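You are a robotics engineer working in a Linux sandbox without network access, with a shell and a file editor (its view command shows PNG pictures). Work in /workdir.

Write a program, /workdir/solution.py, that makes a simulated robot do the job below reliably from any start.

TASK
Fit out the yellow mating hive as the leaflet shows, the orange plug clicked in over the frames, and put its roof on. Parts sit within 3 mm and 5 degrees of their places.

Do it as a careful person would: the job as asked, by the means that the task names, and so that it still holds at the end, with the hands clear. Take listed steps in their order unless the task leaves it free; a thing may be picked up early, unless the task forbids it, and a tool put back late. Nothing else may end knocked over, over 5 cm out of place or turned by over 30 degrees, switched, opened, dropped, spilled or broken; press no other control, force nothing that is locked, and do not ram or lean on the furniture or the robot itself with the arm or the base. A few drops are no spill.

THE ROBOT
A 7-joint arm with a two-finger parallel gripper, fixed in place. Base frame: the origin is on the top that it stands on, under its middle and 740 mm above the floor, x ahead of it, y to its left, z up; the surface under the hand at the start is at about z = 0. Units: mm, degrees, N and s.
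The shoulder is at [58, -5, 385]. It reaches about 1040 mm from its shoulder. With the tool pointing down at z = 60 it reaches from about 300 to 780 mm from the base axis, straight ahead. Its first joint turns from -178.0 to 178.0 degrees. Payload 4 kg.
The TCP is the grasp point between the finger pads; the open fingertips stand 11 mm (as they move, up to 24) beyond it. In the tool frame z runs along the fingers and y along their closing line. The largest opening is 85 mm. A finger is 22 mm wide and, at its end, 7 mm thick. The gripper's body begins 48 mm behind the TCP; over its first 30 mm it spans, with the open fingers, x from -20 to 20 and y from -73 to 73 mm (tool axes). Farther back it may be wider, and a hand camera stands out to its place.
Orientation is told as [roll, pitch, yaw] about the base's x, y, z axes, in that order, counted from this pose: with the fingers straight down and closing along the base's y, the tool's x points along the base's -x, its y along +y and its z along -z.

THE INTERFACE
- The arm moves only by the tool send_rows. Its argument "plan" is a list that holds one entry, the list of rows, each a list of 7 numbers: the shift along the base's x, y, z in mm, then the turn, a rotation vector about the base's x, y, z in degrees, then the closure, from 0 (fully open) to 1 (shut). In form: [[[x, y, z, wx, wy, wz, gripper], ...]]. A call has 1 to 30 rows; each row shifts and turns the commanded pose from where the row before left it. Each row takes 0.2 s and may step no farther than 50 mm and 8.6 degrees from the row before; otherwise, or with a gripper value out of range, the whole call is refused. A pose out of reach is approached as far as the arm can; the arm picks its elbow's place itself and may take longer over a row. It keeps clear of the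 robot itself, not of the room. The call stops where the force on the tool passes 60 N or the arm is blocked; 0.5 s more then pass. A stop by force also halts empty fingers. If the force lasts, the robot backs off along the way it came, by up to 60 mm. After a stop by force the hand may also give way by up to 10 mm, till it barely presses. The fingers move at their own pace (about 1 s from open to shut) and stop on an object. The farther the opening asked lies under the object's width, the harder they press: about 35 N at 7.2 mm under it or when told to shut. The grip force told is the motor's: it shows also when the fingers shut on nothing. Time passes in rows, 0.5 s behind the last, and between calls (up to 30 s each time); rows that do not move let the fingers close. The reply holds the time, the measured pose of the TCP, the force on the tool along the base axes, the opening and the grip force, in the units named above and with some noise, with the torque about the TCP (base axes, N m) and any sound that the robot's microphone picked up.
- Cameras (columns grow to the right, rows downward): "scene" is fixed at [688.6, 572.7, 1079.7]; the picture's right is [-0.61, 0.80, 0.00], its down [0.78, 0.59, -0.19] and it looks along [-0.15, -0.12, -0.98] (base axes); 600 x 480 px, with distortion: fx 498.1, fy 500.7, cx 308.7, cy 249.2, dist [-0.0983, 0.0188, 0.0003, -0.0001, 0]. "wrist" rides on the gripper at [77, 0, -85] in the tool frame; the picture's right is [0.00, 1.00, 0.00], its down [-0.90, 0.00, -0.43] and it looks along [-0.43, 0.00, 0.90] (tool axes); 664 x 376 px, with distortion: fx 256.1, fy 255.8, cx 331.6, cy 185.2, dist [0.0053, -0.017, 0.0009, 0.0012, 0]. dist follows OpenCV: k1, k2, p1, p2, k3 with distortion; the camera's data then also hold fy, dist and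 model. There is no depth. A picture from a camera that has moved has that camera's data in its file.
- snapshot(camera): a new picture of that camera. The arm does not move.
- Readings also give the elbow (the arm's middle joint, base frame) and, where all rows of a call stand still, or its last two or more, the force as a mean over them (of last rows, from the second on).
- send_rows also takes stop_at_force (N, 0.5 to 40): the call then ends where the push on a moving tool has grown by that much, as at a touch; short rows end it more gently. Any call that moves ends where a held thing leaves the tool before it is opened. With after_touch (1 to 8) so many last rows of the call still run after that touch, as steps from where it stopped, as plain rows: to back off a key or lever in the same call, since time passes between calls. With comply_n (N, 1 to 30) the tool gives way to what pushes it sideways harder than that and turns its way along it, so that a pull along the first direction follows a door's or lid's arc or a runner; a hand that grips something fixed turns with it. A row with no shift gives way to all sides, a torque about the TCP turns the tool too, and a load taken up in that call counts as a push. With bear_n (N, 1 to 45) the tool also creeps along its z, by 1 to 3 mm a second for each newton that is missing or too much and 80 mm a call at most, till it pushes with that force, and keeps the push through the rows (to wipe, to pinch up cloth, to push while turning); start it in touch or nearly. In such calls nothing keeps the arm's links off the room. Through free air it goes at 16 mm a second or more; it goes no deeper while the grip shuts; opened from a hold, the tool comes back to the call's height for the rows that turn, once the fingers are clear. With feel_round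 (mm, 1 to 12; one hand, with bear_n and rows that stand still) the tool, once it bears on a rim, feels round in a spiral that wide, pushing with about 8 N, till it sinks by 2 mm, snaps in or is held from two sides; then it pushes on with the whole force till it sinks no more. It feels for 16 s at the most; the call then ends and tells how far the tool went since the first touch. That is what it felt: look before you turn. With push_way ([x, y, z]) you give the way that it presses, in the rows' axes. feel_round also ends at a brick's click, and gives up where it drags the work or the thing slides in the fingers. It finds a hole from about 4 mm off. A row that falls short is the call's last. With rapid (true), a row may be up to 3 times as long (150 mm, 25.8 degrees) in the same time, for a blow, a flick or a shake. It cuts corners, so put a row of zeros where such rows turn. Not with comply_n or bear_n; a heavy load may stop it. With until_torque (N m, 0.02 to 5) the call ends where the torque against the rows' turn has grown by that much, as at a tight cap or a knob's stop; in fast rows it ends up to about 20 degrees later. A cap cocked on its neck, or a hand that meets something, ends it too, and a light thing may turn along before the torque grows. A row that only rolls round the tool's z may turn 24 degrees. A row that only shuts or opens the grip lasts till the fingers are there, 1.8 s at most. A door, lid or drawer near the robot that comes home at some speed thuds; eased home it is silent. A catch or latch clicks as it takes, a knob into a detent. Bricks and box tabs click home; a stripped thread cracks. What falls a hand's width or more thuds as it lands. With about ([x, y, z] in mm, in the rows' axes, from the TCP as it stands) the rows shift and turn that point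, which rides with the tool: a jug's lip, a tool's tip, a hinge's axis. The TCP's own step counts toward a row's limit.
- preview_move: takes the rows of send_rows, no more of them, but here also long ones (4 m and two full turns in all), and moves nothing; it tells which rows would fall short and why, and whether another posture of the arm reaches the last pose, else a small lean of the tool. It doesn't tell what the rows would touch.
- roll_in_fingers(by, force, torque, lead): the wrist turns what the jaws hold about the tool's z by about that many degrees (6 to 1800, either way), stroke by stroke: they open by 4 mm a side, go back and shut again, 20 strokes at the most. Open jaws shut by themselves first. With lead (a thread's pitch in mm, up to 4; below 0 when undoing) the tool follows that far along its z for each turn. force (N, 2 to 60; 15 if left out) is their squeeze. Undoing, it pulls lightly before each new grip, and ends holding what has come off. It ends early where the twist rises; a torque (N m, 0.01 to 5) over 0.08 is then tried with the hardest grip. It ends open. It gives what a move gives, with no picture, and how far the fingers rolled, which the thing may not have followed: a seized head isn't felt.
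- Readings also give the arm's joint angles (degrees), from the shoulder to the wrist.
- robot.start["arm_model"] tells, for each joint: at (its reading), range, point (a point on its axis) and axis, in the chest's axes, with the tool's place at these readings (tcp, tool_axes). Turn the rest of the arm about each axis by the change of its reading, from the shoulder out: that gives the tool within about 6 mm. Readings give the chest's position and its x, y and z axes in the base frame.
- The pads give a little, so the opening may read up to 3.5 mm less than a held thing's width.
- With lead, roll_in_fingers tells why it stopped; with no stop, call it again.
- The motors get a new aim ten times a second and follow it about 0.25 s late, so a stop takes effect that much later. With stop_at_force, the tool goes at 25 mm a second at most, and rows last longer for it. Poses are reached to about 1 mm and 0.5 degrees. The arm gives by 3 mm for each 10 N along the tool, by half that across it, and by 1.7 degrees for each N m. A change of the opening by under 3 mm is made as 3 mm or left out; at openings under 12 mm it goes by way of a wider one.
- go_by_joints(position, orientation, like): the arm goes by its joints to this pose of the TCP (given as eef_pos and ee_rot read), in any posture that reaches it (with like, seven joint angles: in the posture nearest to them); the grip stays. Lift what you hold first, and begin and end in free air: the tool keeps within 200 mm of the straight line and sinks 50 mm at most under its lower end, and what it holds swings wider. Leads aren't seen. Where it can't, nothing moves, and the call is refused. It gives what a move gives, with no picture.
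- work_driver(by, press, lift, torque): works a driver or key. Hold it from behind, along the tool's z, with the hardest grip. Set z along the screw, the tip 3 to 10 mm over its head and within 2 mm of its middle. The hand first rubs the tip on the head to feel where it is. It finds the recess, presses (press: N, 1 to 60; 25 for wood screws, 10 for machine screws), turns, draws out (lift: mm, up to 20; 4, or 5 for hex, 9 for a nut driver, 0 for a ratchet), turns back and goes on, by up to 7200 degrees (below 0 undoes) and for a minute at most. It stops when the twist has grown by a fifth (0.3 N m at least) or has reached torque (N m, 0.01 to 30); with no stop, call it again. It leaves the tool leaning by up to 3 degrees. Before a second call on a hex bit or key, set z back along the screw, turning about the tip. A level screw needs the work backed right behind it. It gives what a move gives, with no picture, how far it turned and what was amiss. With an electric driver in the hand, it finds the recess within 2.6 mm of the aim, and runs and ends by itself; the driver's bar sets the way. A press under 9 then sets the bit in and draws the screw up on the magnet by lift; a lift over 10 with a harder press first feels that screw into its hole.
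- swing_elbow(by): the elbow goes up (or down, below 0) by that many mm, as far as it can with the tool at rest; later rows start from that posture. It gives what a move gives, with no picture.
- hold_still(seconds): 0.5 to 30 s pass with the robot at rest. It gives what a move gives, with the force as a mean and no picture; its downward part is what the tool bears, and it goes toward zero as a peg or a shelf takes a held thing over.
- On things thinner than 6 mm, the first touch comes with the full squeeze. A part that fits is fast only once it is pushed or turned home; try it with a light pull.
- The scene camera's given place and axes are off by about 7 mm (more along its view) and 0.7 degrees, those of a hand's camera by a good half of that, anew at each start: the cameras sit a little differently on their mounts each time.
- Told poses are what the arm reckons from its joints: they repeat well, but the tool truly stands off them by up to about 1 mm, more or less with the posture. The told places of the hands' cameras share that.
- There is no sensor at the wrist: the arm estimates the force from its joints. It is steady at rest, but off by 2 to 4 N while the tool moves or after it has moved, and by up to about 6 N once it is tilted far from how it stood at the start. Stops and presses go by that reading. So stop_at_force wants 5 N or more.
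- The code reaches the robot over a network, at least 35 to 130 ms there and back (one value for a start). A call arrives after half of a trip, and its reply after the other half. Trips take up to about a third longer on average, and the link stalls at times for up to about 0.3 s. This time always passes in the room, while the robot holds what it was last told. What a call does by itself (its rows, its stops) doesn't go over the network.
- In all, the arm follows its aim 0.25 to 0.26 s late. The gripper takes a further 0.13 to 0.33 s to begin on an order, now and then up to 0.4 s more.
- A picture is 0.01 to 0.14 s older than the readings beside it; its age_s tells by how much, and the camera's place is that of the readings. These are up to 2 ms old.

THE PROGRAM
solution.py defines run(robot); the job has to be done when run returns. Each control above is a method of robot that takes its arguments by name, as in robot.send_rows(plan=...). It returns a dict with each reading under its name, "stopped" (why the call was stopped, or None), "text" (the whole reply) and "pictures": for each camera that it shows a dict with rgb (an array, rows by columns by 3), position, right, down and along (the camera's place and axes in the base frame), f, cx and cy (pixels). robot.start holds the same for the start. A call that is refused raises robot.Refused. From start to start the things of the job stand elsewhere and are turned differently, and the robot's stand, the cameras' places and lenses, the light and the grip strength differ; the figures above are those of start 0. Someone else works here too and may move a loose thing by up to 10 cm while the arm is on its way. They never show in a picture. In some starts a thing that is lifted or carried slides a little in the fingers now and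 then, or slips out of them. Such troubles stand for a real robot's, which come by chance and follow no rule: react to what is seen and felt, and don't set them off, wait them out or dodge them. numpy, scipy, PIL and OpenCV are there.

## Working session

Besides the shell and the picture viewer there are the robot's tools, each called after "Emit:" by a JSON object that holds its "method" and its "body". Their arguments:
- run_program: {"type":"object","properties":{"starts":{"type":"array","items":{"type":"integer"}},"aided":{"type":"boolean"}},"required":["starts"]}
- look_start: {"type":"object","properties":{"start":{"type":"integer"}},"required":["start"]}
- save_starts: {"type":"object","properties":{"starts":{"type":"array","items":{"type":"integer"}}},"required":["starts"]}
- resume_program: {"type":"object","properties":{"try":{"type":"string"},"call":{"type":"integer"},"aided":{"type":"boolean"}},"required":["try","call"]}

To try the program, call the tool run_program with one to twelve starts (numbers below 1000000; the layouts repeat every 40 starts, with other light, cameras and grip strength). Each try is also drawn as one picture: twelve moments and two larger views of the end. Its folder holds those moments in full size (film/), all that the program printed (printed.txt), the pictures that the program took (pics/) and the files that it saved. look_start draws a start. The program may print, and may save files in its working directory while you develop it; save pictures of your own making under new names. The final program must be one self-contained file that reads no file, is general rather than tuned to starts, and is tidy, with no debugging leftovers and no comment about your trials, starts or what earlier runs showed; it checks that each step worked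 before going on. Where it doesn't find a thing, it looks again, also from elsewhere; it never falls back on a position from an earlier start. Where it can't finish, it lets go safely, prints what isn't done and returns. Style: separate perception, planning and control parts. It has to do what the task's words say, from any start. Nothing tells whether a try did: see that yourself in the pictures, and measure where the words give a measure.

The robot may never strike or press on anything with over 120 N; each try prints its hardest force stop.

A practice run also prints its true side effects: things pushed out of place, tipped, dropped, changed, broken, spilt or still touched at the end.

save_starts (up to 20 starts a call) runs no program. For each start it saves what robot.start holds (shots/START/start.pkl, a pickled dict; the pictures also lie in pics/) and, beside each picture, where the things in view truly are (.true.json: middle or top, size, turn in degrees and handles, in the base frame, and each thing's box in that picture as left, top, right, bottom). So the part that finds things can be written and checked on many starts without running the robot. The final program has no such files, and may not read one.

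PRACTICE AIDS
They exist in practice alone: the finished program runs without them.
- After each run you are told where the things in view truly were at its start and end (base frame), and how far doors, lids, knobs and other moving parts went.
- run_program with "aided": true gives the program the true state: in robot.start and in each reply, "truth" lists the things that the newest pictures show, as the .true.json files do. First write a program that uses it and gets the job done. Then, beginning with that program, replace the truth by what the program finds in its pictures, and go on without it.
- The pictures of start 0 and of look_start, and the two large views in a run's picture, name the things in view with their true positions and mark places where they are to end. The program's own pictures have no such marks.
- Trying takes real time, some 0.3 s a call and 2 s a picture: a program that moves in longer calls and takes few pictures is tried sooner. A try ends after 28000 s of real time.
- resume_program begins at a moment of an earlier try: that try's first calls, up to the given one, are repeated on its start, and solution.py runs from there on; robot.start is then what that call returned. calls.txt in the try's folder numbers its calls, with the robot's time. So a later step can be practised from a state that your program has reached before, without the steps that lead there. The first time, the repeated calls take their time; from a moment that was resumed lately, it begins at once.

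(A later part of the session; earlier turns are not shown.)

```bash
cd /workdir/dev; sed -n 345,510p p3_vision.py
```

```text
def reconcile(views, sightings, unknown):
    """Find the cameras' errors and the one pose that explain the poses in which a shape seems to stand."""
    cameras = list(dict.fromkeys(view.camera for view in views))
    points, sigma = unknown.shape.skin(40), np.array([owner.sigma for owner in [unknown] + cameras])
    seen = [view.project(carry(pose, points)) for view, pose in zip(views, sightings)]

    def residuals(scaled):
        for owner, error in zip([unknown] + cameras, scaled.reshape(-1, 6) * sigma):
            owner.error[:] = error
        for camera in cameras:
            camera.correct()
        misses = [(view.project(carry(unknown.pose, points)) - uv)[view.shows(uv)] for view, uv in zip(views, seen)]
        return np.r_[np.vstack(misses).ravel() / 2, scaled]
    residuals(least_squares(residuals, np.zeros(sigma.size), loss="soft_l1").x)


# =============================================================================
# Perception: the search for a part that has fallen and may lie in any pose
# =============================================================================

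class Chart:
    """A picture without its distortion, at half its size, beside what the known bodies would show there."""

    def __init__(self, view, bodies):
        self.view, self.eye, self.size = view, view.pose[:3, 3], view.size // 2
        self.lens = np.c_[np.diag(np.r_[view.focal / 2, 0])[:, :2], np.r_[view.middle / 2, 1]] @ inverse(view.pose)[:3]
        pixels = np.dstack(np.meshgrid(*[np.arange(size) for size in self.size], [1.0]))
        rays = pixels.reshape(-1, 3) @ np.linalg.inv(self.lens[:, :3]).T
        depth, material, _, _ = view.cast(bodies + view.robot, unit(rays))
        self.depth, self.material = (depth / np.linalg.norm(rays, axis=1)).astype(np.float32), material
        rgb = np.sqrt(view.light) + 0.02
        red, green, blue = np.log(cv2.split(cv2.GaussianBlur(rgb, (0, 0), 0.9)))
        grain = cv2.blur(np.abs(np.log(rgb[..., 1]) - cv2.GaussianBlur(green, (0, 0), 1.2)), (5, 5))
        traits = np.dstack([red - green, blue - green, green, np.sqrt(np.abs(grain))])
        uv = view.project(self.eye + 100 * rays).reshape(*self.size[::-1], 2)
        steps = lookup(traits, uv).reshape(-1, 4) / SHADE_STEP + SHADE_ZERO
        self.shade = np.ravel_multi_index(steps.astype(int).T, SHADES, mode="clip")
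        self.clues = None

    def learn(self, but=()):
        """Add the picture's colours to those that the camera knows for each material."""
        plan, kernel = self.material.reshape(self.size[::-1]).astype(np.float32), np.ones((3, 3))
        plain = (cv2.erode(plan, kernel) == cv2.dilate(plan, kernel)).ravel()
        palette = self.view.camera.palette.reshape(len(MATERIALS) + 1, -1)
        for material in np.setdiff1d(self.material[plain], but).astype(int):
            shades = self.shade[plain & (self.material == material)]
            palette[material] += np.bincount(shades, minlength=palette.shape[1]) / np.sqrt(len(shades))

    def weigh(self, odds):
        """For each material, how much better each pixel suits it than what is expected there, from -1 to 1."""
        sought, expected = odds
        self.clues = np.clip((sought[:, self.shade] - expected[self.material, self.shade]) / 2.5, -1, 1)
        return self

    def read(self, clues, materials, seen):
        """The clues at points in the lens's coordinates, 0 for those that do not show."""
        column, row, depth = seen[..., 0, :], seen[..., 1, :], np.maximum(seen[..., 2, :], 1)
        column, row = (column / depth + 0.5).astype(np.int32), (row / depth + 0.5).astype(np.int32)
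        inside = (column > 0) & (column < self.size[0]) & (row > 0) & (row < self.size[1]) & (depth > 60)
        pixel = (row * self.size[0] + column) * inside
        return clues.take(materials * len(self.depth) + pixel) * (inside & (depth < self.depth[pixel] + 2))


FLIPS = [turn(x=180), turn(y=180), turn(z=180), turn(x=90), turn(x=-90)]
SIGHTS = Rotation.random(300, random_state=0).apply(UP)


@functools.lru_cache(None)
def aspects(shape):
    """For each direction of sight: points spread over what shows of a shape, their materials, and that area."""
    points, materials, areas = [], [], []
    rank = np.arange(2500)
    disc = shape.radius * np.sqrt(rank / len(rank))[:, None] * np.c_[np.cos(2.39996 * rank), np.sin(2.39996 * rank)]
    for sight in SIGHTS:
        rays = unit(disc @ np.linalg.svd([sight])[2][1:] - 1000 * sight)
        depth, material, _ = shape.cast(shape.centre + 1000 * sight, rays)
        hits = np.flatnonzero(np.isfinite(depth))
        picks = np.random.default_rng(0).choice(hits, 240, replace=len(hits) < 240)
        points.append(np.c_[1000 * sight + depth[picks, None] * rays[picks], np.ones(len(picks))].T)
        materials.append(material[picks])
        areas.append(len(hits))
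    return np.array(points, np.float32), np.array(materials), np.array(areas) / max(areas)


class Quest:
    """Searches a box of space for the poses of a shape that best explain what is new in several charts."""

    CELL = 4.0

    def __init__(self, charts, shape, bodies, centre, span):
        self.charts, self.shape, self.random = charts, shape, np.random.default_rng(0)
        self.low, self.centre, self.span = np.r_[centre - span - shape.radius, -10], centre, span
        self.solid = np.zeros(((np.r_[centre + span + shape.radius, 260] - self.low) // self.CELL).astype(int), bool)
        self.solid[:, :, :2] = True
        for other, pose in bodies:
            for low, high in zip(other.low[:len(other.boxes)] + 1.8, other.high - 1.7):
                inner = np.stack(np.meshgrid(*map(np.arange, low, high, [3.0] * 3)), -1).reshape(-1, 3)
                self.solid.flat[self.cells(carry(pose, inner))] = True
        self.skin = self.random.permutation(shape.skin(6))[:120] - shape.centre

    def cells(self, points):
        steps = np.moveaxis((points - self.low) / self.CELL, -1, 0).astype(int)
        return np.ravel_multi_index(steps, self.solid.shape, mode="clip")

    def rate(self, poses, count=240):
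        """Scores for poses of the shape's middle, from that many points in each chart."""
        points, materials, areas = aspects(self.shape)
        turns, middles = poses[:, :3, :3], poses[:, :3, 3]
        skin = self.skin[:count] @ turns.transpose(0, 2, 1) + middles[:, None]
        scores = -2.0 * self.solid.take(self.cells(skin)).mean(1)
        for chart in self.charts:
            sight = (np.einsum("nij,ni->nj", turns, chart.eye - middles) @ SIGHTS.T).argmax(1)
            seen = (chart.lens @ poses).astype(np.float32) @ points[sight, :, :count]
            clues = chart.read(chart.clues, materials[sight, :count], seen)
            nearness = (260 / np.maximum(seen[:, 2].mean(1), 150)) ** 2
            scores += clues.mean(1) * areas[sight] * nearness / len(self.charts)
        return scores

    def sites(self, count):
        """Places for the shape's middle, drawn by how much the pictures speak for them."""
        steps = np.arange(-self.span, self.span, 8.0)
        sites = np.stack(np.meshgrid(self.centre[0] + steps, self.centre[1] + steps, np.arange(4, 180, 8.0), [1.0]))
        sites, support = sites.reshape(4, -1), 0
        for chart in self.charts:
            clues = chart.clues[np.unique(self.shape.material)].max(0).reshape(chart.size[::-1])
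            size = 0.12 * self.shape.radius * chart.view.scale(np.r_[self.centre, 50])
            support = support + chart.read(cv2.GaussianBlur(clues, (0, 0), size), 0, chart.lens @ sites)
        weight = np.maximum(support, 1e-3).astype(float) ** 4
        return sites[:3, self.random.choice(len(weight), count, p=weight / weight.sum())].T

    def climb(self, poses, size, count):
        """Each pose, or a better one at about this angle (radians) from it; the best first, without repeats."""
        tries = np.repeat(poses[:, None], 30, axis=1)
        steps = self.random.normal(0, size, (len(tries), 30, 6)) * np.linspace(0, 1, 30)[:, None] ** 0.5
        turns = Rotation.from_rotvec(steps[..., 3:].reshape(-1, 3)).as_matrix().reshape(-1, 30, 3, 3)
        tries[..., :3, :3] = turns @ tries[..., :3, :3]
        tries[..., :3, 3] += 0.5 * self.shape.radius * steps[..., :3]
        scores = self.rate(tries.reshape(-1, 4, 4), count).reshape(-1, 30)
        order = np.argsort(-scores.max(1))
        poses = tries[order, scores.argmax(1)[order]]
        traits = (poses[:, :3] / (1, 1, 1, 0.5 * self.shape.radius)).reshape(len(poses), -1)
        return poses[~np.tril(cdist(traits, traits) < 0.35, -1).any(1)]

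    def best(self, hints):
        """The best poses that climbs from the hints and from many chance poses arrive at."""
        poses = np.tile(np.eye(4), (30000, 1, 1))
        poses[:, :3, :3] = Rotation.random(len(poses), random_state=0).as_matrix()
        poses[:, :3, 3] = self.sites(len(poses))
        poses = poses[np.argsort(-self.rate(poses, 40))]
        for keep, size, count in ((800, 0.3, 40), (600, 0.2, 40), (400, 0.15, 60), (200, 0.1, 60)):
            poses = self.climb(poses[:keep], size, count)
        flipped = [pose @ flip for pose in poses[:20] for flip in FLIPS]
        poses = np.array([hint @ shift(*self.shape.centre) for hint in hints] + flipped + list(poses[:80]))
        for size, count in ((0.12, 80), (0.08, 80), (0.05, 120), (0.03, 240), (0.02, 240)):
            poses = self.climb(poses, size, count)[:round(1000 * size) + 20]
        return poses @ shift(*-self.shape.centre)
```

```bash
cd /workdir/dev; wc -l p[0-9]_*.py; ls; ls ../runs | tail -20
```

```text
   124 p1_geometry.py
   290 p2_models.py
   501 p3_vision.py
   401 p4_kit.py
   662 p5_planning.py
   140 p6_control.py
   562 p7_job.py
  2680 total
bak24
build.sh
cases
core.py
core_old.py
dims.py
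drops.py
dry.py
e1.py
e2.py
e3.py
e4.py
e5.py
e6.py
ed.py
g1.py
g2.py
g3.py
g4.py
gen.py
hive1.pkl
hook.py
kin0.py
kin_test.py
kinds.py
lg.sh
lint.py
m1.py
m2.py
m3.py
m4.py
meas.py
mk.py
mont.py
moved.py
old1
p1_geometry.py
p2_models.py
p3_vision.py
p4_kit.py
p5_planning.py
p6_control.py
p7_job.py
par.sh
paths.py
phys.py
r1.py
rec.py
recall.sh
recsum.py
rv.py
s1.pkl
sceneerr.pkl
show.py
slides.py
slips.py
t1.py
t10.py
t11.py
t12.py
t13.py
t14.py
t15.py
t16.py
t17.py
t18.py
t19.py
t2.py
t20.py
t21.py
t22.py
t23.py
t24.py
t25.py
t26.py
t27.py
t28.py
t29.py
t3.py
t30.py
t31.py
t32.py
t33.py
t34.py
t35.py
t36.py
t37.py
t38.py
t39.py
t4.py
t40.py
t5.py
t6.py
t7.py
t8.py
t9.py
tr2
trace.py
traces
tv.py
u1.py
u2.py
u3.py
u4.py
u5.py
xlib.py
023_start12
023_start20
023_start38
024_start13
024_start20
024_start31
024_start33
025_start13
026_start41
026_start42
026_start44
026_start45
026_start46
026_start49
026_start54
026_start55
026_start56
026_start57
026_start71
026_start73
```

```bash
cd /workdir/dev; cat p7_job.py
```

```text
# =============================================================================
# The job: looking, taking, placing, and the steps of the leaflet
# =============================================================================

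HANG, ROOF_SEAT = 107.8, 101.5  # heights in the hive of the frames' tops and of the roof's lower edge

# A part, the thing that takes it, its seat there, and the places relative to that thing at which it may be let go.
# The first look at the two is taken from one of the `peeks`: steps to the side, along the closing line and along
# the base's y. `sight` tells whether the wrist camera, at a point in the part's frame, sees the part go in.
# `leeway` is how far off the part may seem: most seats hold their parts more closely than a picture can tell.
Fitting = collections.namedtuple("Fitting", "thing base seat places peeks sight leeway",
                                 defaults=[[(0, 0)], lambda camera: True, 4.0])


def fittings_of(kit):
    """The leaflet's steps."""
    def either_way(thing, seat, entry, low, *more, falls=(0,)):
        places = [Place(raised(seat, fall) @ twin, entry - fall, low - fall, fall / 40)
                  for fall in falls for twin in thing.twins]
        return Fitting(thing, kit.hive, seat, places, *more)

    # The gate is let go with its foot against the wall, a little way into its guides, and slides home.
    slots = [Place(shift(GATE_X, -74.2, GUIDE_TOP - depth) @ turn(x=np.degrees(0.8 / depth)),
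                   RIM + 11 - GUIDE_TOP + depth, depth + 7, 12 / depth) for depth in (22, 17, 13, 10, 7)]
    hole = shift(HOLE_X, 0, 6)
    return [
        Fitting(kit.gate, kit.hive, shift(GATE_X, -74.5, FLOOR) @ turn(x=1.2), slots,
                [(0, -8)], lambda camera: camera[1] < -8),
        either_way(kit.feeder, shift(FEEDER_X, 0, FLOOR), 116, 85),
        # Fingers that hold the excluder well have no room beside the feeder, so it slides the last of its way.
        either_way(kit.excluder, shift(EXCLUDER_X, 0, HANG), 114, 21, falls=(0, 5.5, 8.5)),
        *[either_way(frame, shift(x, 0, HANG), 105, 21) for frame, x in zip(kit.frames, FRAME_X[::-1])],
        either_way(kit.board, shift(z=HANG), 25, 11, [(-50, 0), (50, 0)], lambda camera: camera[2] > 75, 3.2),
        Fitting(kit.plug, kit.board, hole, [Place(hole @ turn(z=yaw), 34, 23) for yaw in range(0, 360, 30)],
                [(-45, 0), (45, 0)], lambda camera: camera[2] > 60),
        either_way(kit.roof, shift(z=ROOF_SEAT), 45, 36, [(-130, 0), (130, 0)], lambda camera: camera[2] > 110, 2.5)]


def nearest_seat(fitting):
    """Of the ways in which a part can sit in its seat, the one that is nearest to how it is turned."""
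    seats = [fitting.seat @ twin for twin in fitting.thing.twins]
    return min(seats, key=lambda seat: apart(fitting.base.pose @ seat, fitting.thing.pose)[1])


class Worker:
    def __init__(self, robot):
        self.kit = Kit()
        self.control = Control(robot, self.kit.hand)
        self.planner = Planner(self.control.arm, self.kit)
        self.fittings = fittings_of(self.kit)
        self.held, self.plan = None, None
        self.goal = None  # the tool pose that the hand is making for
        self.home = np.eye(4)  # where the hive belongs, in its own frame

    # ---- getting about

    def router(self):
        load = self.held and (self.held.shape, self.held.local)
        return Router(self.control.arm, self.kit.obstacles(self.kit.hand), min(self.control.opening, 85), load)

    def follow(self, route):
        for leg in route[1]:
            if apart(self.control.pose, leg[-1])[0] > 1 or len(leg) > 1:
                self.control.move(leg)

    def travel(self, end, onward=()):
        """Go through free air to a pose, in a posture from which the arm can follow the poses onward."""
        self.travel_to_any([(end, onward)])

    def travel_to_any(self, goals):
        """Go to one of the first (pose, poses onward), if possible without a change of posture; its number."""
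        control, router = self.control, self.router()
        for number, (end, onward) in enumerate(goals[:12]):
            courses = self.planner.courses(self.held, end @ self.held.local) if self.held else []
            for course in courses[:24] + [None]:
                if route := router.route(control.posture[None], control.pose, end, onward, course):
                    self.follow(route)
                    return number
        route = router.route(control.posture[None], control.pose, router.hub(control.pose))
        if route:
            self.follow(route)
        else:
            control.feel([router.aloft(control.pose, 300)], 15)
        if router.aloft(control.pose, 250)[2, 3] < control.pose[2, 3] + 1:
            for number, (end, onward) in enumerate(goals[:20]):
                for stations, route in router.swings(control.posture, (router.hub(end), control.pose), end, onward):
                    if all(map(control.swing, stations)):
                        self.follow(route)
                        return number
        raise Trouble("there is no free way")

    # ---- looking

    def visit(self, target, distance, earlier=()):
        """Take a picture of a point with the wrist camera, from elsewhere than the earlier ones."""
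        poses = self.planner.vantages(target, distance, self.control.pose, [view.tool for view in earlier])
        self.travel_to_any([(pose, ()) for pose in poses])
        return self.control.look("wrist")

    def calibrate(self, scene):
        """Calibrate both cameras on the hive, which the scene camera has found; whether that has worked."""
        kit, views, sightings = self.kit, [scene], [self.kit.hive.pose]
        for distance in (300, 240, 240):
            views.append(self.visit(kit.hive.centre, distance, views[1:]))
            found = kit.sight_hive(views[-1])
            if found.share < 0.6:
                return False
            sightings.append(found.pose)
            kit.hive.pose = upright(found.pose)
        kit.hive.pose = sightings[0]
        if kit.calibrate(views, sightings):
            for view in views[1:]:
                kit.learn(view)
            kit.update(scene)
            kit.update(self.control.look("scene"))
        return kit.hive.sure

    def survey(self):
        """Find the things and calibrate the cameras; the arm moves out of the way where that fails."""
        kit, control = self.kit, self.control
        for side in (-25, 50, -25, -25, None):
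            scene = control.look("scene")
            kit.update(scene)
            if kit.hive.known and self.calibrate(scene):
                break
            if side is None:
                raise Hopeless("the hive is not to be seen")
            for camera in control.cameras.values():
                camera.reset()
            hub = self.router().hub(control.pose)
            control.feel(through([control.pose, hub, turned_about(hub, control.arm.shoulder, z=side)]))
        for thing in kit.loose():
            if not thing.known and thing is not kit.rest:
                self.hunt(thing)
        kit.mark_bench()

    def review(self, view, target):
        """Bring a thing up to date, and what stands near it, but for the parts that have been fitted."""
        kit, centre = self.kit, target.centre
        for thing in kit.things:
            near = thing.known and thing.shape.distance(carry(inverse(thing.pose), [centre]))[0] < 90
            if near and (thing is target or not thing.rides(kit.hive)) and kit.track(view, thing) is False:
                thing.doubt()
        kit.learn(view)

    def inspect(self, thing):
        """Find a thing on the table in a close picture, or lose it."""
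        views = []
        while len(views) < 2 and not thing.sure and thing.levelled(thing.pose) is not None:
            views.append(self.visit(thing.centre, 170 + thing.shape.radius, views))
            like = thing.levelled(thing.pose) if thing is self.kit.hive else None
            found = self.kit.find(views[-1], thing, (thing.centre[:2], 130), like)
            if found.share > 0.55 and (thing not in self.kit.parts or self.kit.plausible(thing, found.pose)):
                thing.pose, thing.sure = found.pose, True
                self.review(views[-1], thing)
        if not thing.sure:
            thing.lose()

    def examine(self, site, thing):
        """Look at a place from several sides, till a lost part is found there."""
        kit, views = self.kit, []
        while len(views) < 5 and not thing.known:
            views.append(self.visit(np.r_[site, 50], 290, views))
            for other in kit.standing():
                kit.track(views[-1], other)
            kit.learn(views[-1], but=(YELLOW, LINER))
            if len(views) >= 3:
                kit.recover(views, site)
        for view, other in itertools.product(views, kit.standing()):
            if not other.sure:
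                kit.track(view, other)

    def hunt(self, thing):
        """Look for a lost thing: round its last place, where the scene camera shows its colours, then all over."""
        kit = self.kit
        middle = (kit.hive.pose if kit.hive.known else kit.hive.last)[:3, 3] * (1, 1, 0)
        if thing in kit.parts and thing.last is not None:
            sites = []
            for pose in thing.hints[::-1]:
                site = carry(pose, thing.shape.centre)[:2]
                if not thing.known and all(np.linalg.norm(site - other) > 150 for other in sites):
                    sites.append(site)
                    self.examine(site, thing)
            if not thing.known:
                self.control.feel([self.router().hub(self.control.pose)])
                pose = kit.quest([self.control.look("scene")], thing, middle[:2], 600).best([])[0]
                if kit.inland(pose[:2, 3]) > -150:
                    self.examine(carry(pose, thing.shape.centre)[:2], thing)
        for back, aside in ((None, None), (250, 200), (250, -200), (0, 250), (-150, 0), (0, -250)):
            if thing.known:
                return
            if back is None:
                kit.spot(self.control.look("scene"), thing)
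            else:
                site = middle - back * unit(middle) + aside * np.cross(UP, unit(middle))
                kit.spot(self.visit(site, 430), thing, (site[:2], 380))
            if thing.known:
                self.inspect(thing)

    def locate(self, thing):
        """Make sure of where a part is, and of what is round it."""
        kit = self.kit
        kit.update(self.control.look("scene"))
        for other in dict.fromkeys([thing.carrier or thing, kit.hive] + kit.things):
            needed = other in (thing.carrier or thing, kit.hive)
            if needed and other.known and not other.sure:
                self.inspect(other)
            if not other.known and other.carrier is None and (needed or other.last is not None):
                self.hunt(other)
                other.last = other.last if needed else None
        if not thing.known or not kit.hive.known:
            raise Trouble(f"the {(thing if kit.hive.known else kit.hive).name} is not to be seen")

    def seated(self, fitting):
        thing, base = fitting.thing, fitting.base
        if thing is self.kit.plug and thing.carrier is base and self.control.clicked:
            return True
        return thing.known and thing.sure and base.known \
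            and np.less(thing.offset(thing.pose, base.pose @ fitting.seat), (fitting.leeway, 4.8)).all()

    def verify(self, *fittings):
        """Measure parts that should be in their seats, looking from elsewhere where they do not seem to be."""
        kit, views = self.kit, []
        target = np.mean([carry(each.base.pose @ each.seat, each.thing.shape.centre) for each in fittings], 0)
        for fitting in fittings:
            fitting.thing.sure = False
        for number in range(3):
            open_ones = [fitting for fitting in fittings if not self.seated(fitting)]
            if not open_ones:
                return
            views.append(self.visit(target, 230, views) if number or len(fittings) > 1 else self.control.look("wrist"))
            if kit.track(views[-1], kit.hive) is not False:
                for fitting in open_ones:
                    kit.track(views[-1], fitting.thing)
        for fitting in fittings:
            if not fitting.thing.sure:
                fitting.thing.doubt()

    # ---- taking and placing

    def pinch(self, thing, plan):
        """Close the fingers on a thing; False if it or the hive is no longer where the plan has it."""
        kit, control, way = self.kit, self.control, plan.taking.way
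        tool = self.goal = plan.start @ plan.grip.before
        control.set_opening(plan.taking.opening)
        self.travel(raised(tool, HOVER, way), [tool, raised(tool, HOVER, way)] + plan.onward)
        before = {other: other.pose for other in kit.things if other.known}
        self.review(control.look("wrist"), thing)
        if thing.known and not thing.sure:
            thing.doubt()
        if not thing.sure or not all(other.known for other in before) \
                or not all(within(other.pose, before[other], 8, 6) for other in (thing, kit.hive)):
            return False
        tool = thing.pose @ plan.grip.before
        if min(hand_clearance(raised(tool, height, way), plan.taking.opening, kit.obstacles(thing))
               for height in (0, 35)) < -1.5:
            raise Trouble(f"there is no room for the hand at the {thing.name}")
        control.settle(raised(tool, 35, way))
        if not control.feel([tool], 5, stop_at_force=8):
            control.settle(tool)
        if within(control.pose, tool, 3, 3):
            control.set_opening(0)
            if -min(4.5, 0.8 * plan.grip.width) < control.opening - plan.grip.width < 2.5:
                return True
            control.set_opening(plan.taking.opening)
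        control.move([raised(control.pose, HOVER, way)], 15)
        thing.doubt()
        raise Trouble(f"the {thing.name} could not be gripped")

    def lift(self, thing, plan):
        self.held, self.plan = thing, plan._replace(start=thing.pose)
        thing.carrier, thing.local = self.kit.hand, inverse(plan.grip.tool)
        self.control.move([raised(self.control.aim, HOVER, plan.taking.way)], 10)
        self.goal = plan.place.pose @ plan.grip.tool

    def shunt(self, fitting, sequel):
        """Slide the hive by its rim, well within what counts as its place, so that there is a move for a part."""
        control, hive = self.control, self.kit.hive
        plan = self.planner.shunt(fitting, hive.pose @ self.home, sequel)
        if plan is None:
            raise Hopeless(f"the {fitting.thing.name} cannot be brought to its place")
        if not self.pinch(hive, plan):
            return
        home = hive.pose @ self.home
        with contextlib.suppress(Dropped):
            for _ in range(3):
                grip = inverse(hive.pose) @ control.pose
                lag = shift(*(control.aim - control.pose)[:2, 3])
                stop = control.feel([lag @ plan.place.pose @ grip], 4, stop_at_force=30)
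                hive.pose = control.pose @ inverse(grip)
                if not self.kit.track(control.look("wrist"), hive) or stop or within(hive.pose, plan.place.pose, 3, 3):
                    break
        control.set_opening(plan.leaving.opening + 8)
        control.aim = control.pose
        control.move([raised(control.pose, HOVER)], 10)
        hive.sure = False
        self.inspect(hive)
        self.home = inverse(hive.pose if hive.known else hive.last) @ home

    def gauge(self, base=None):
        """Measure the held part and the thing that takes it in one picture; what `track` says of that thing."""
        view = self.control.look("wrist")
        if not self.kit.gauge(view, self.held) and self.control.opening < max(self.plan.grip.width - 5, 1):
            raise Dropped(f"the {self.held.name} is no longer in the fingers")
        self.kit.learn(view)
        if base is None:
            return None
        seen = self.kit.track(view, self.kit.hive)
        return seen if base is self.kit.hive else self.kit.track(view, base)

    def let_go(self, opening, carrier, way=UP):
        control = self.control
        control.set_opening(opening)
        self.held.ride(carrier)
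        self.held.sure, self.held = False, None
        control.move([raised(control.pose, HOVER, way)], 10)

    def lay_down(self, pose, opening, way=UP):
        """Set the held thing down in a pose."""
        control, thing = self.control, self.held
        self.travel(raised(pose, 30, way) @ inverse(thing.local), [pose @ inverse(thing.local)])
        self.gauge()
        tool = pose @ inverse(thing.local)
        control.settle(raised(tool, 30, way))
        if not control.feel([raised(tool, 6, way)], 4, stop_at_force=8):
            control.feel([raised(tool, -1.5)], 1.5, stop_at_force=6)
        self.let_go(opening, None, way)
        if within(thing.pose, pose, 5, 5):
            thing.pose = pose
        if thing.levelled(thing.pose) is None:
            thing.doubt()

    def holding(self, fitting, height=0.0, aside=(0, 0, 0)):
        """The tool pose that has the held part over its place."""
        return shift(*aside) @ raised(fitting.base.pose @ self.plan.place.local, height) @ inverse(self.held.local)

    def approach(self, fitting):
        """Bring the held part near its place, to where one picture shows both."""
        kit, control, base, place = self.kit, self.control, fitting.base, self.plan.place
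        tool, router = functools.partial(self.holding, fitting), self.router()
        asides = [a * unit(tool()[:3, 1] * (1, 1, 0)) + b * base.pose[:3, 1] for a, b in fitting.peeks]
        asides.sort(key=lambda aside: self.planner.peril(self.held, (base.centre + aside)[:2], router.bodies) - min(
            control.arm.slack(tool(place.entry, aside)), 4 * router.free([tool(place.entry, aside)]), 60) / 60)
        asides, checked = asides + [(0, 0, 0)], False
        for _ in range(5):
            aim = tool()
            if not within(control.pose, tool(place.entry, asides[0]), 15, 8):
                goals = [(tool(place.entry, aside), [tool(place.low), aim]) for aside in asides]
                asides.insert(0, asides.pop(self.travel_to_any(goals)))
            control.settle(tool(place.entry, asides[0]))
            seen = self.gauge(base)
            if not (seen or seen is None and checked):
                control.move([router.aloft(control.pose, 230)])
                kit.update(control.look("scene"))
                kit.track(self.visit(kit.hive.centre, 330), kit.hive)
                checked = kit.hive.sure
            elif within(tool(), aim, 4, 2.5):
                return control.settle(tool(place.entry, asides[0]))
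        raise Trouble(f"the {base.name} is not to be seen under the {self.held.name}")

    def insert(self, fitting):
        """Lower the held part into its place, measuring both on the way, and let it go."""
        kit, control, thing, base, place = self.kit, self.control, self.held, fitting.base, self.plan.place
        tool, bearing = functools.partial(self.holding, fitting), base.pose[:3, 1] * 1.5 * (thing is kit.gate)
        self.approach(fitting)
        detour = []
        for dodge in (0, 1.6, -1.6, 3.2, -3.2, 0):
            if not control.feel(detour + [tool(place.low)], 5, stop_at_force=8):
                self.gauge(base)
                control.settle(tool(place.low))
                if not control.feel([tool(place.low - 4, bearing), tool(min(place.low - 4, 25), bearing)], 3,
                                    stop_at_force=7):
                    control.feel([tool(-1.5, bearing)], 1.5, stop_at_force=7)
                self.gauge(base)
                missing = (control.pose - tool())[:3, 3]
                if np.hypot(*missing[:2]) < 2.5 and missing[2] < 3.5 and apart(control.pose, tool())[1] < 4:
                    self.let_go(self.plan.leaving.opening, base)
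                    thing.hints.append(thing.pose)
                    thing.local = thing.seat = nearest_seat(fitting)
                    return
            control.move([raised(control.pose, 12)])
            self.gauge(base)
            height, aside = max((control.pose - tool())[2, 3], place.low), dodge * base.pose[:3, 1]
            detour = [tool(height - 26, aside)] * int(height - 26 > place.low)
            control.settle(tool(height, aside * len(detour)))
        raise Trouble(f"the {thing.name} does not go in")

    def put_back(self):
        """Set the held thing down where it was taken, or else on whatever is under it."""
        control, plan = self.control, self.plan
        control.feel([self.router().aloft(control.pose, 137)], 5, stop_at_force=15)
        try:
            self.lay_down(plan.start, plan.taking.opening, plan.taking.way)
        except Dropped:
            raise
        except Trouble:
            control.feel([raised(control.pose, -self.held.centre[2])], stop_at_force=6)
            control.set_opening(plan.taking.opening)

    def regain(self, trouble):
        """Get the hand empty and clear after a trouble."""
        if not isinstance(trouble, Dropped):
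            self.planner.failures += [self.goal] * (self.goal is not None)
            if self.held is not None:
                with contextlib.suppress(Dropped):
                    self.put_back()
        if self.held is not None:
            self.held.doubt()
            self.held = None
        self.control.feel([self.router().aloft(self.control.pose, 150)])

    def persist(self, move, *arguments):
        """Make a move again and again while it returns False or meets with trouble."""
        trouble = Trouble("the parts do not stay in their places")
        for _ in range(20):
            try:
                self.goal = None
                if move(*arguments) is not False:
                    return
            except Hopeless:
                raise
            except Trouble as error:
                trouble = error
                self.regain(error)
        raise trouble

    # ---- the steps

    def bring(self, fitting, plan):
        """Carry out a plan that takes a part to its seat or to the table."""
        if self.pinch(fitting.thing, plan):
            fitting.thing.hints = [fitting.thing.pose, fitting.base.pose @ fitting.seat]
            self.lift(fitting.thing, plan)
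            if plan.place.local is None:
                self.lay_down(plan.place.pose, plan.leaving.opening)
            else:
                self.insert(fitting)
                self.verify(fitting)

    def rake(self, thing, stroke):
        """Draw or push a thing along with the shut fingertips."""
        control, start, move = self.control, stroke.start, shift(*(stroke.end - stroke.start)[:3, 3])
        self.goal = start
        control.set_opening(0)
        self.travel(raised(start, HOVER), [start, stroke.end])
        control.settle(raised(start, 40))
        if stroke.bearing:
            control.settle(raised(start, 12))
            control.feel([raised(start, -10)], 1.5, stop_at_force=5)
            control.feel([move @ control.pose], 5, bear_n=3)
        else:
            control.feel([start], 3, stop_at_force=6)
            control.feel([move @ raised(control.pose, 0.5)], 5, stop_at_force=9)
            control.feel([raised(control.pose, -5, unit(move[:3, 3]))])
        control.move([raised(control.pose, HOVER)], 10)
        control.set_opening(60)
        thing.hints.append(move @ thing.pose)
        thing.lose()

    def free(self, fitting):
        """Get a part out into the open; a frame from the rack, or the hive, may have to make room for that."""
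        kit, planner, thing, ready = self.kit, self.planner, fitting.thing, self.planner.ready_rests(fitting)
        neighbours = [other for other in self.fittings if other.thing.carrier is kit.rack and other is not fitting
                      and np.linalg.norm(other.thing.centre - thing.centre) < 150 and not kit.over_hive(thing)]
        if plan := planner.clear_away(thing, ready):
            self.bring(fitting, plan)
            thing.astray = not (thing.known and any(thing.pose[2, :3] @ rest[2, :3] > 0.99 for rest in ready))
        elif stroke := planner.rake(thing, self.control.pose):
            self.rake(thing, stroke)
        else:
            for other in sorted(neighbours, key=lambda other: np.linalg.norm(other.thing.centre - thing.centre)):
                if plan := planner.choose(other, other.thing.handles):
                    self.bring(other, plan)
                    return thing.lose()
            if HIVE.distance(carry(inverse(kit.hive.pose), [thing.centre]))[0] > 160:
                raise Hopeless(f"the {thing.name} cannot be got at")
            self.shunt(fitting, lambda: planner.clear_away(thing, ready) or planner.rake(thing, self.control.pose))
            thing.lose()

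    def advance(self, fitting):
        """One move towards getting a part into its seat; parts that have fallen over the hive come away first."""
        thing, planner = fitting.thing, self.planner
        self.locate(thing)
        if self.seated(fitting):
            return thing.ride(fitting.base, nearest_seat(fitting))
        thing.pose = thing.squared(thing.pose)
        strays = [other for other in itertools.takewhile(lambda other: other is not fitting, self.fittings[::-1])
                  if self.kit.over_hive(other.thing) and not self.seated(other)]
        if strays:
            return self.free(max(strays, key=lambda other: other.thing.centre[2]))
        plan, over_hive = planner.choose(fitting, thing.handles), self.kit.over_hive(thing)
        if plan is None and (over_hive or thing.astray):
            plan = planner.choose(fitting, thing.handles + thing.spares)
        if plan:
            return self.bring(fitting, plan)
        if over_hive or thing.astray and planner.ready_rests(fitting):
            return self.free(fitting)
        return self.shunt(fitting, lambda: planner.choose(fitting, thing.handles))

    def complete(self, fittings):
        """Whether these parts all sit in their seats; if not, a move is made towards that."""
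        missing = [fitting for fitting in fittings if not self.seated(fitting)]
        if missing:
            self.advance(missing[0])
        return not missing

    def press_plug(self):
        """Press on the plug's head with the shut fingertips."""
        plug, control = self.kit.plug, self.control
        control.set_opening(0)
        pokes = self.planner.pokes(carry(plug.pose, (0, 0, 16)), control.pose, self.kit.obstacles(), 5)
        self.travel_to_any([(raised(tool, 40), [raised(tool, -5)]) for tool in pokes])
        tool = self.goal = raised(control.aim, -40)
        control.settle(raised(tool, 10))
        control.feel([raised(tool, -4)], 1.5, stop_at_force=6)
        control.press(52)
        control.move([raised(tool, 70)])
        control.set_opening(60)

    def fit_plug(self, fittings):
        self.control.clicked = False
        for _ in range(4):
            self.persist(self.complete, fittings)
            if not self.control.clicked:
                self.persist(self.press_plug)
            self.persist(self.verify, *fittings[-2:])
            if self.control.clicked:
                return
        raise Trouble("the plug does not click in")

    def recheck(self, fittings):
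        """Before the hive is covered, put right what has been disturbed in it."""
        self.persist(self.verify, *fittings[1:])
        self.persist(self.complete, fittings)

    def withdraw(self):
        self.control.feel([self.router().aloft(self.control.pose, 260)])

    def steps(self):
        """The steps of the job, as (name, function)."""
        kit, fittings = self.kit, self.fittings
        steps = [("survey", functools.partial(self.persist, self.survey))]
        for count, fitting in enumerate(fittings):
            if fitting.thing is kit.board:
                steps.append(("check of the inside", functools.partial(self.recheck, fittings[:count])))
            step = self.fit_plug if fitting.thing is kit.plug else functools.partial(self.persist, self.complete)
            steps.append((fitting.thing.name, functools.partial(step, fittings[:count + 1])))
        return steps


def run(robot):
    worker = Worker(robot)
    steps = worker.steps()
    for number, (_, step) in enumerate(steps):
        try:
            step()
        except (Trouble, robot.Refused) as trouble:
            print(f"Stopped: {trouble}. Not done: {', '.join(name for name, _ in steps[number:])}.")
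            break
    worker.withdraw()
```

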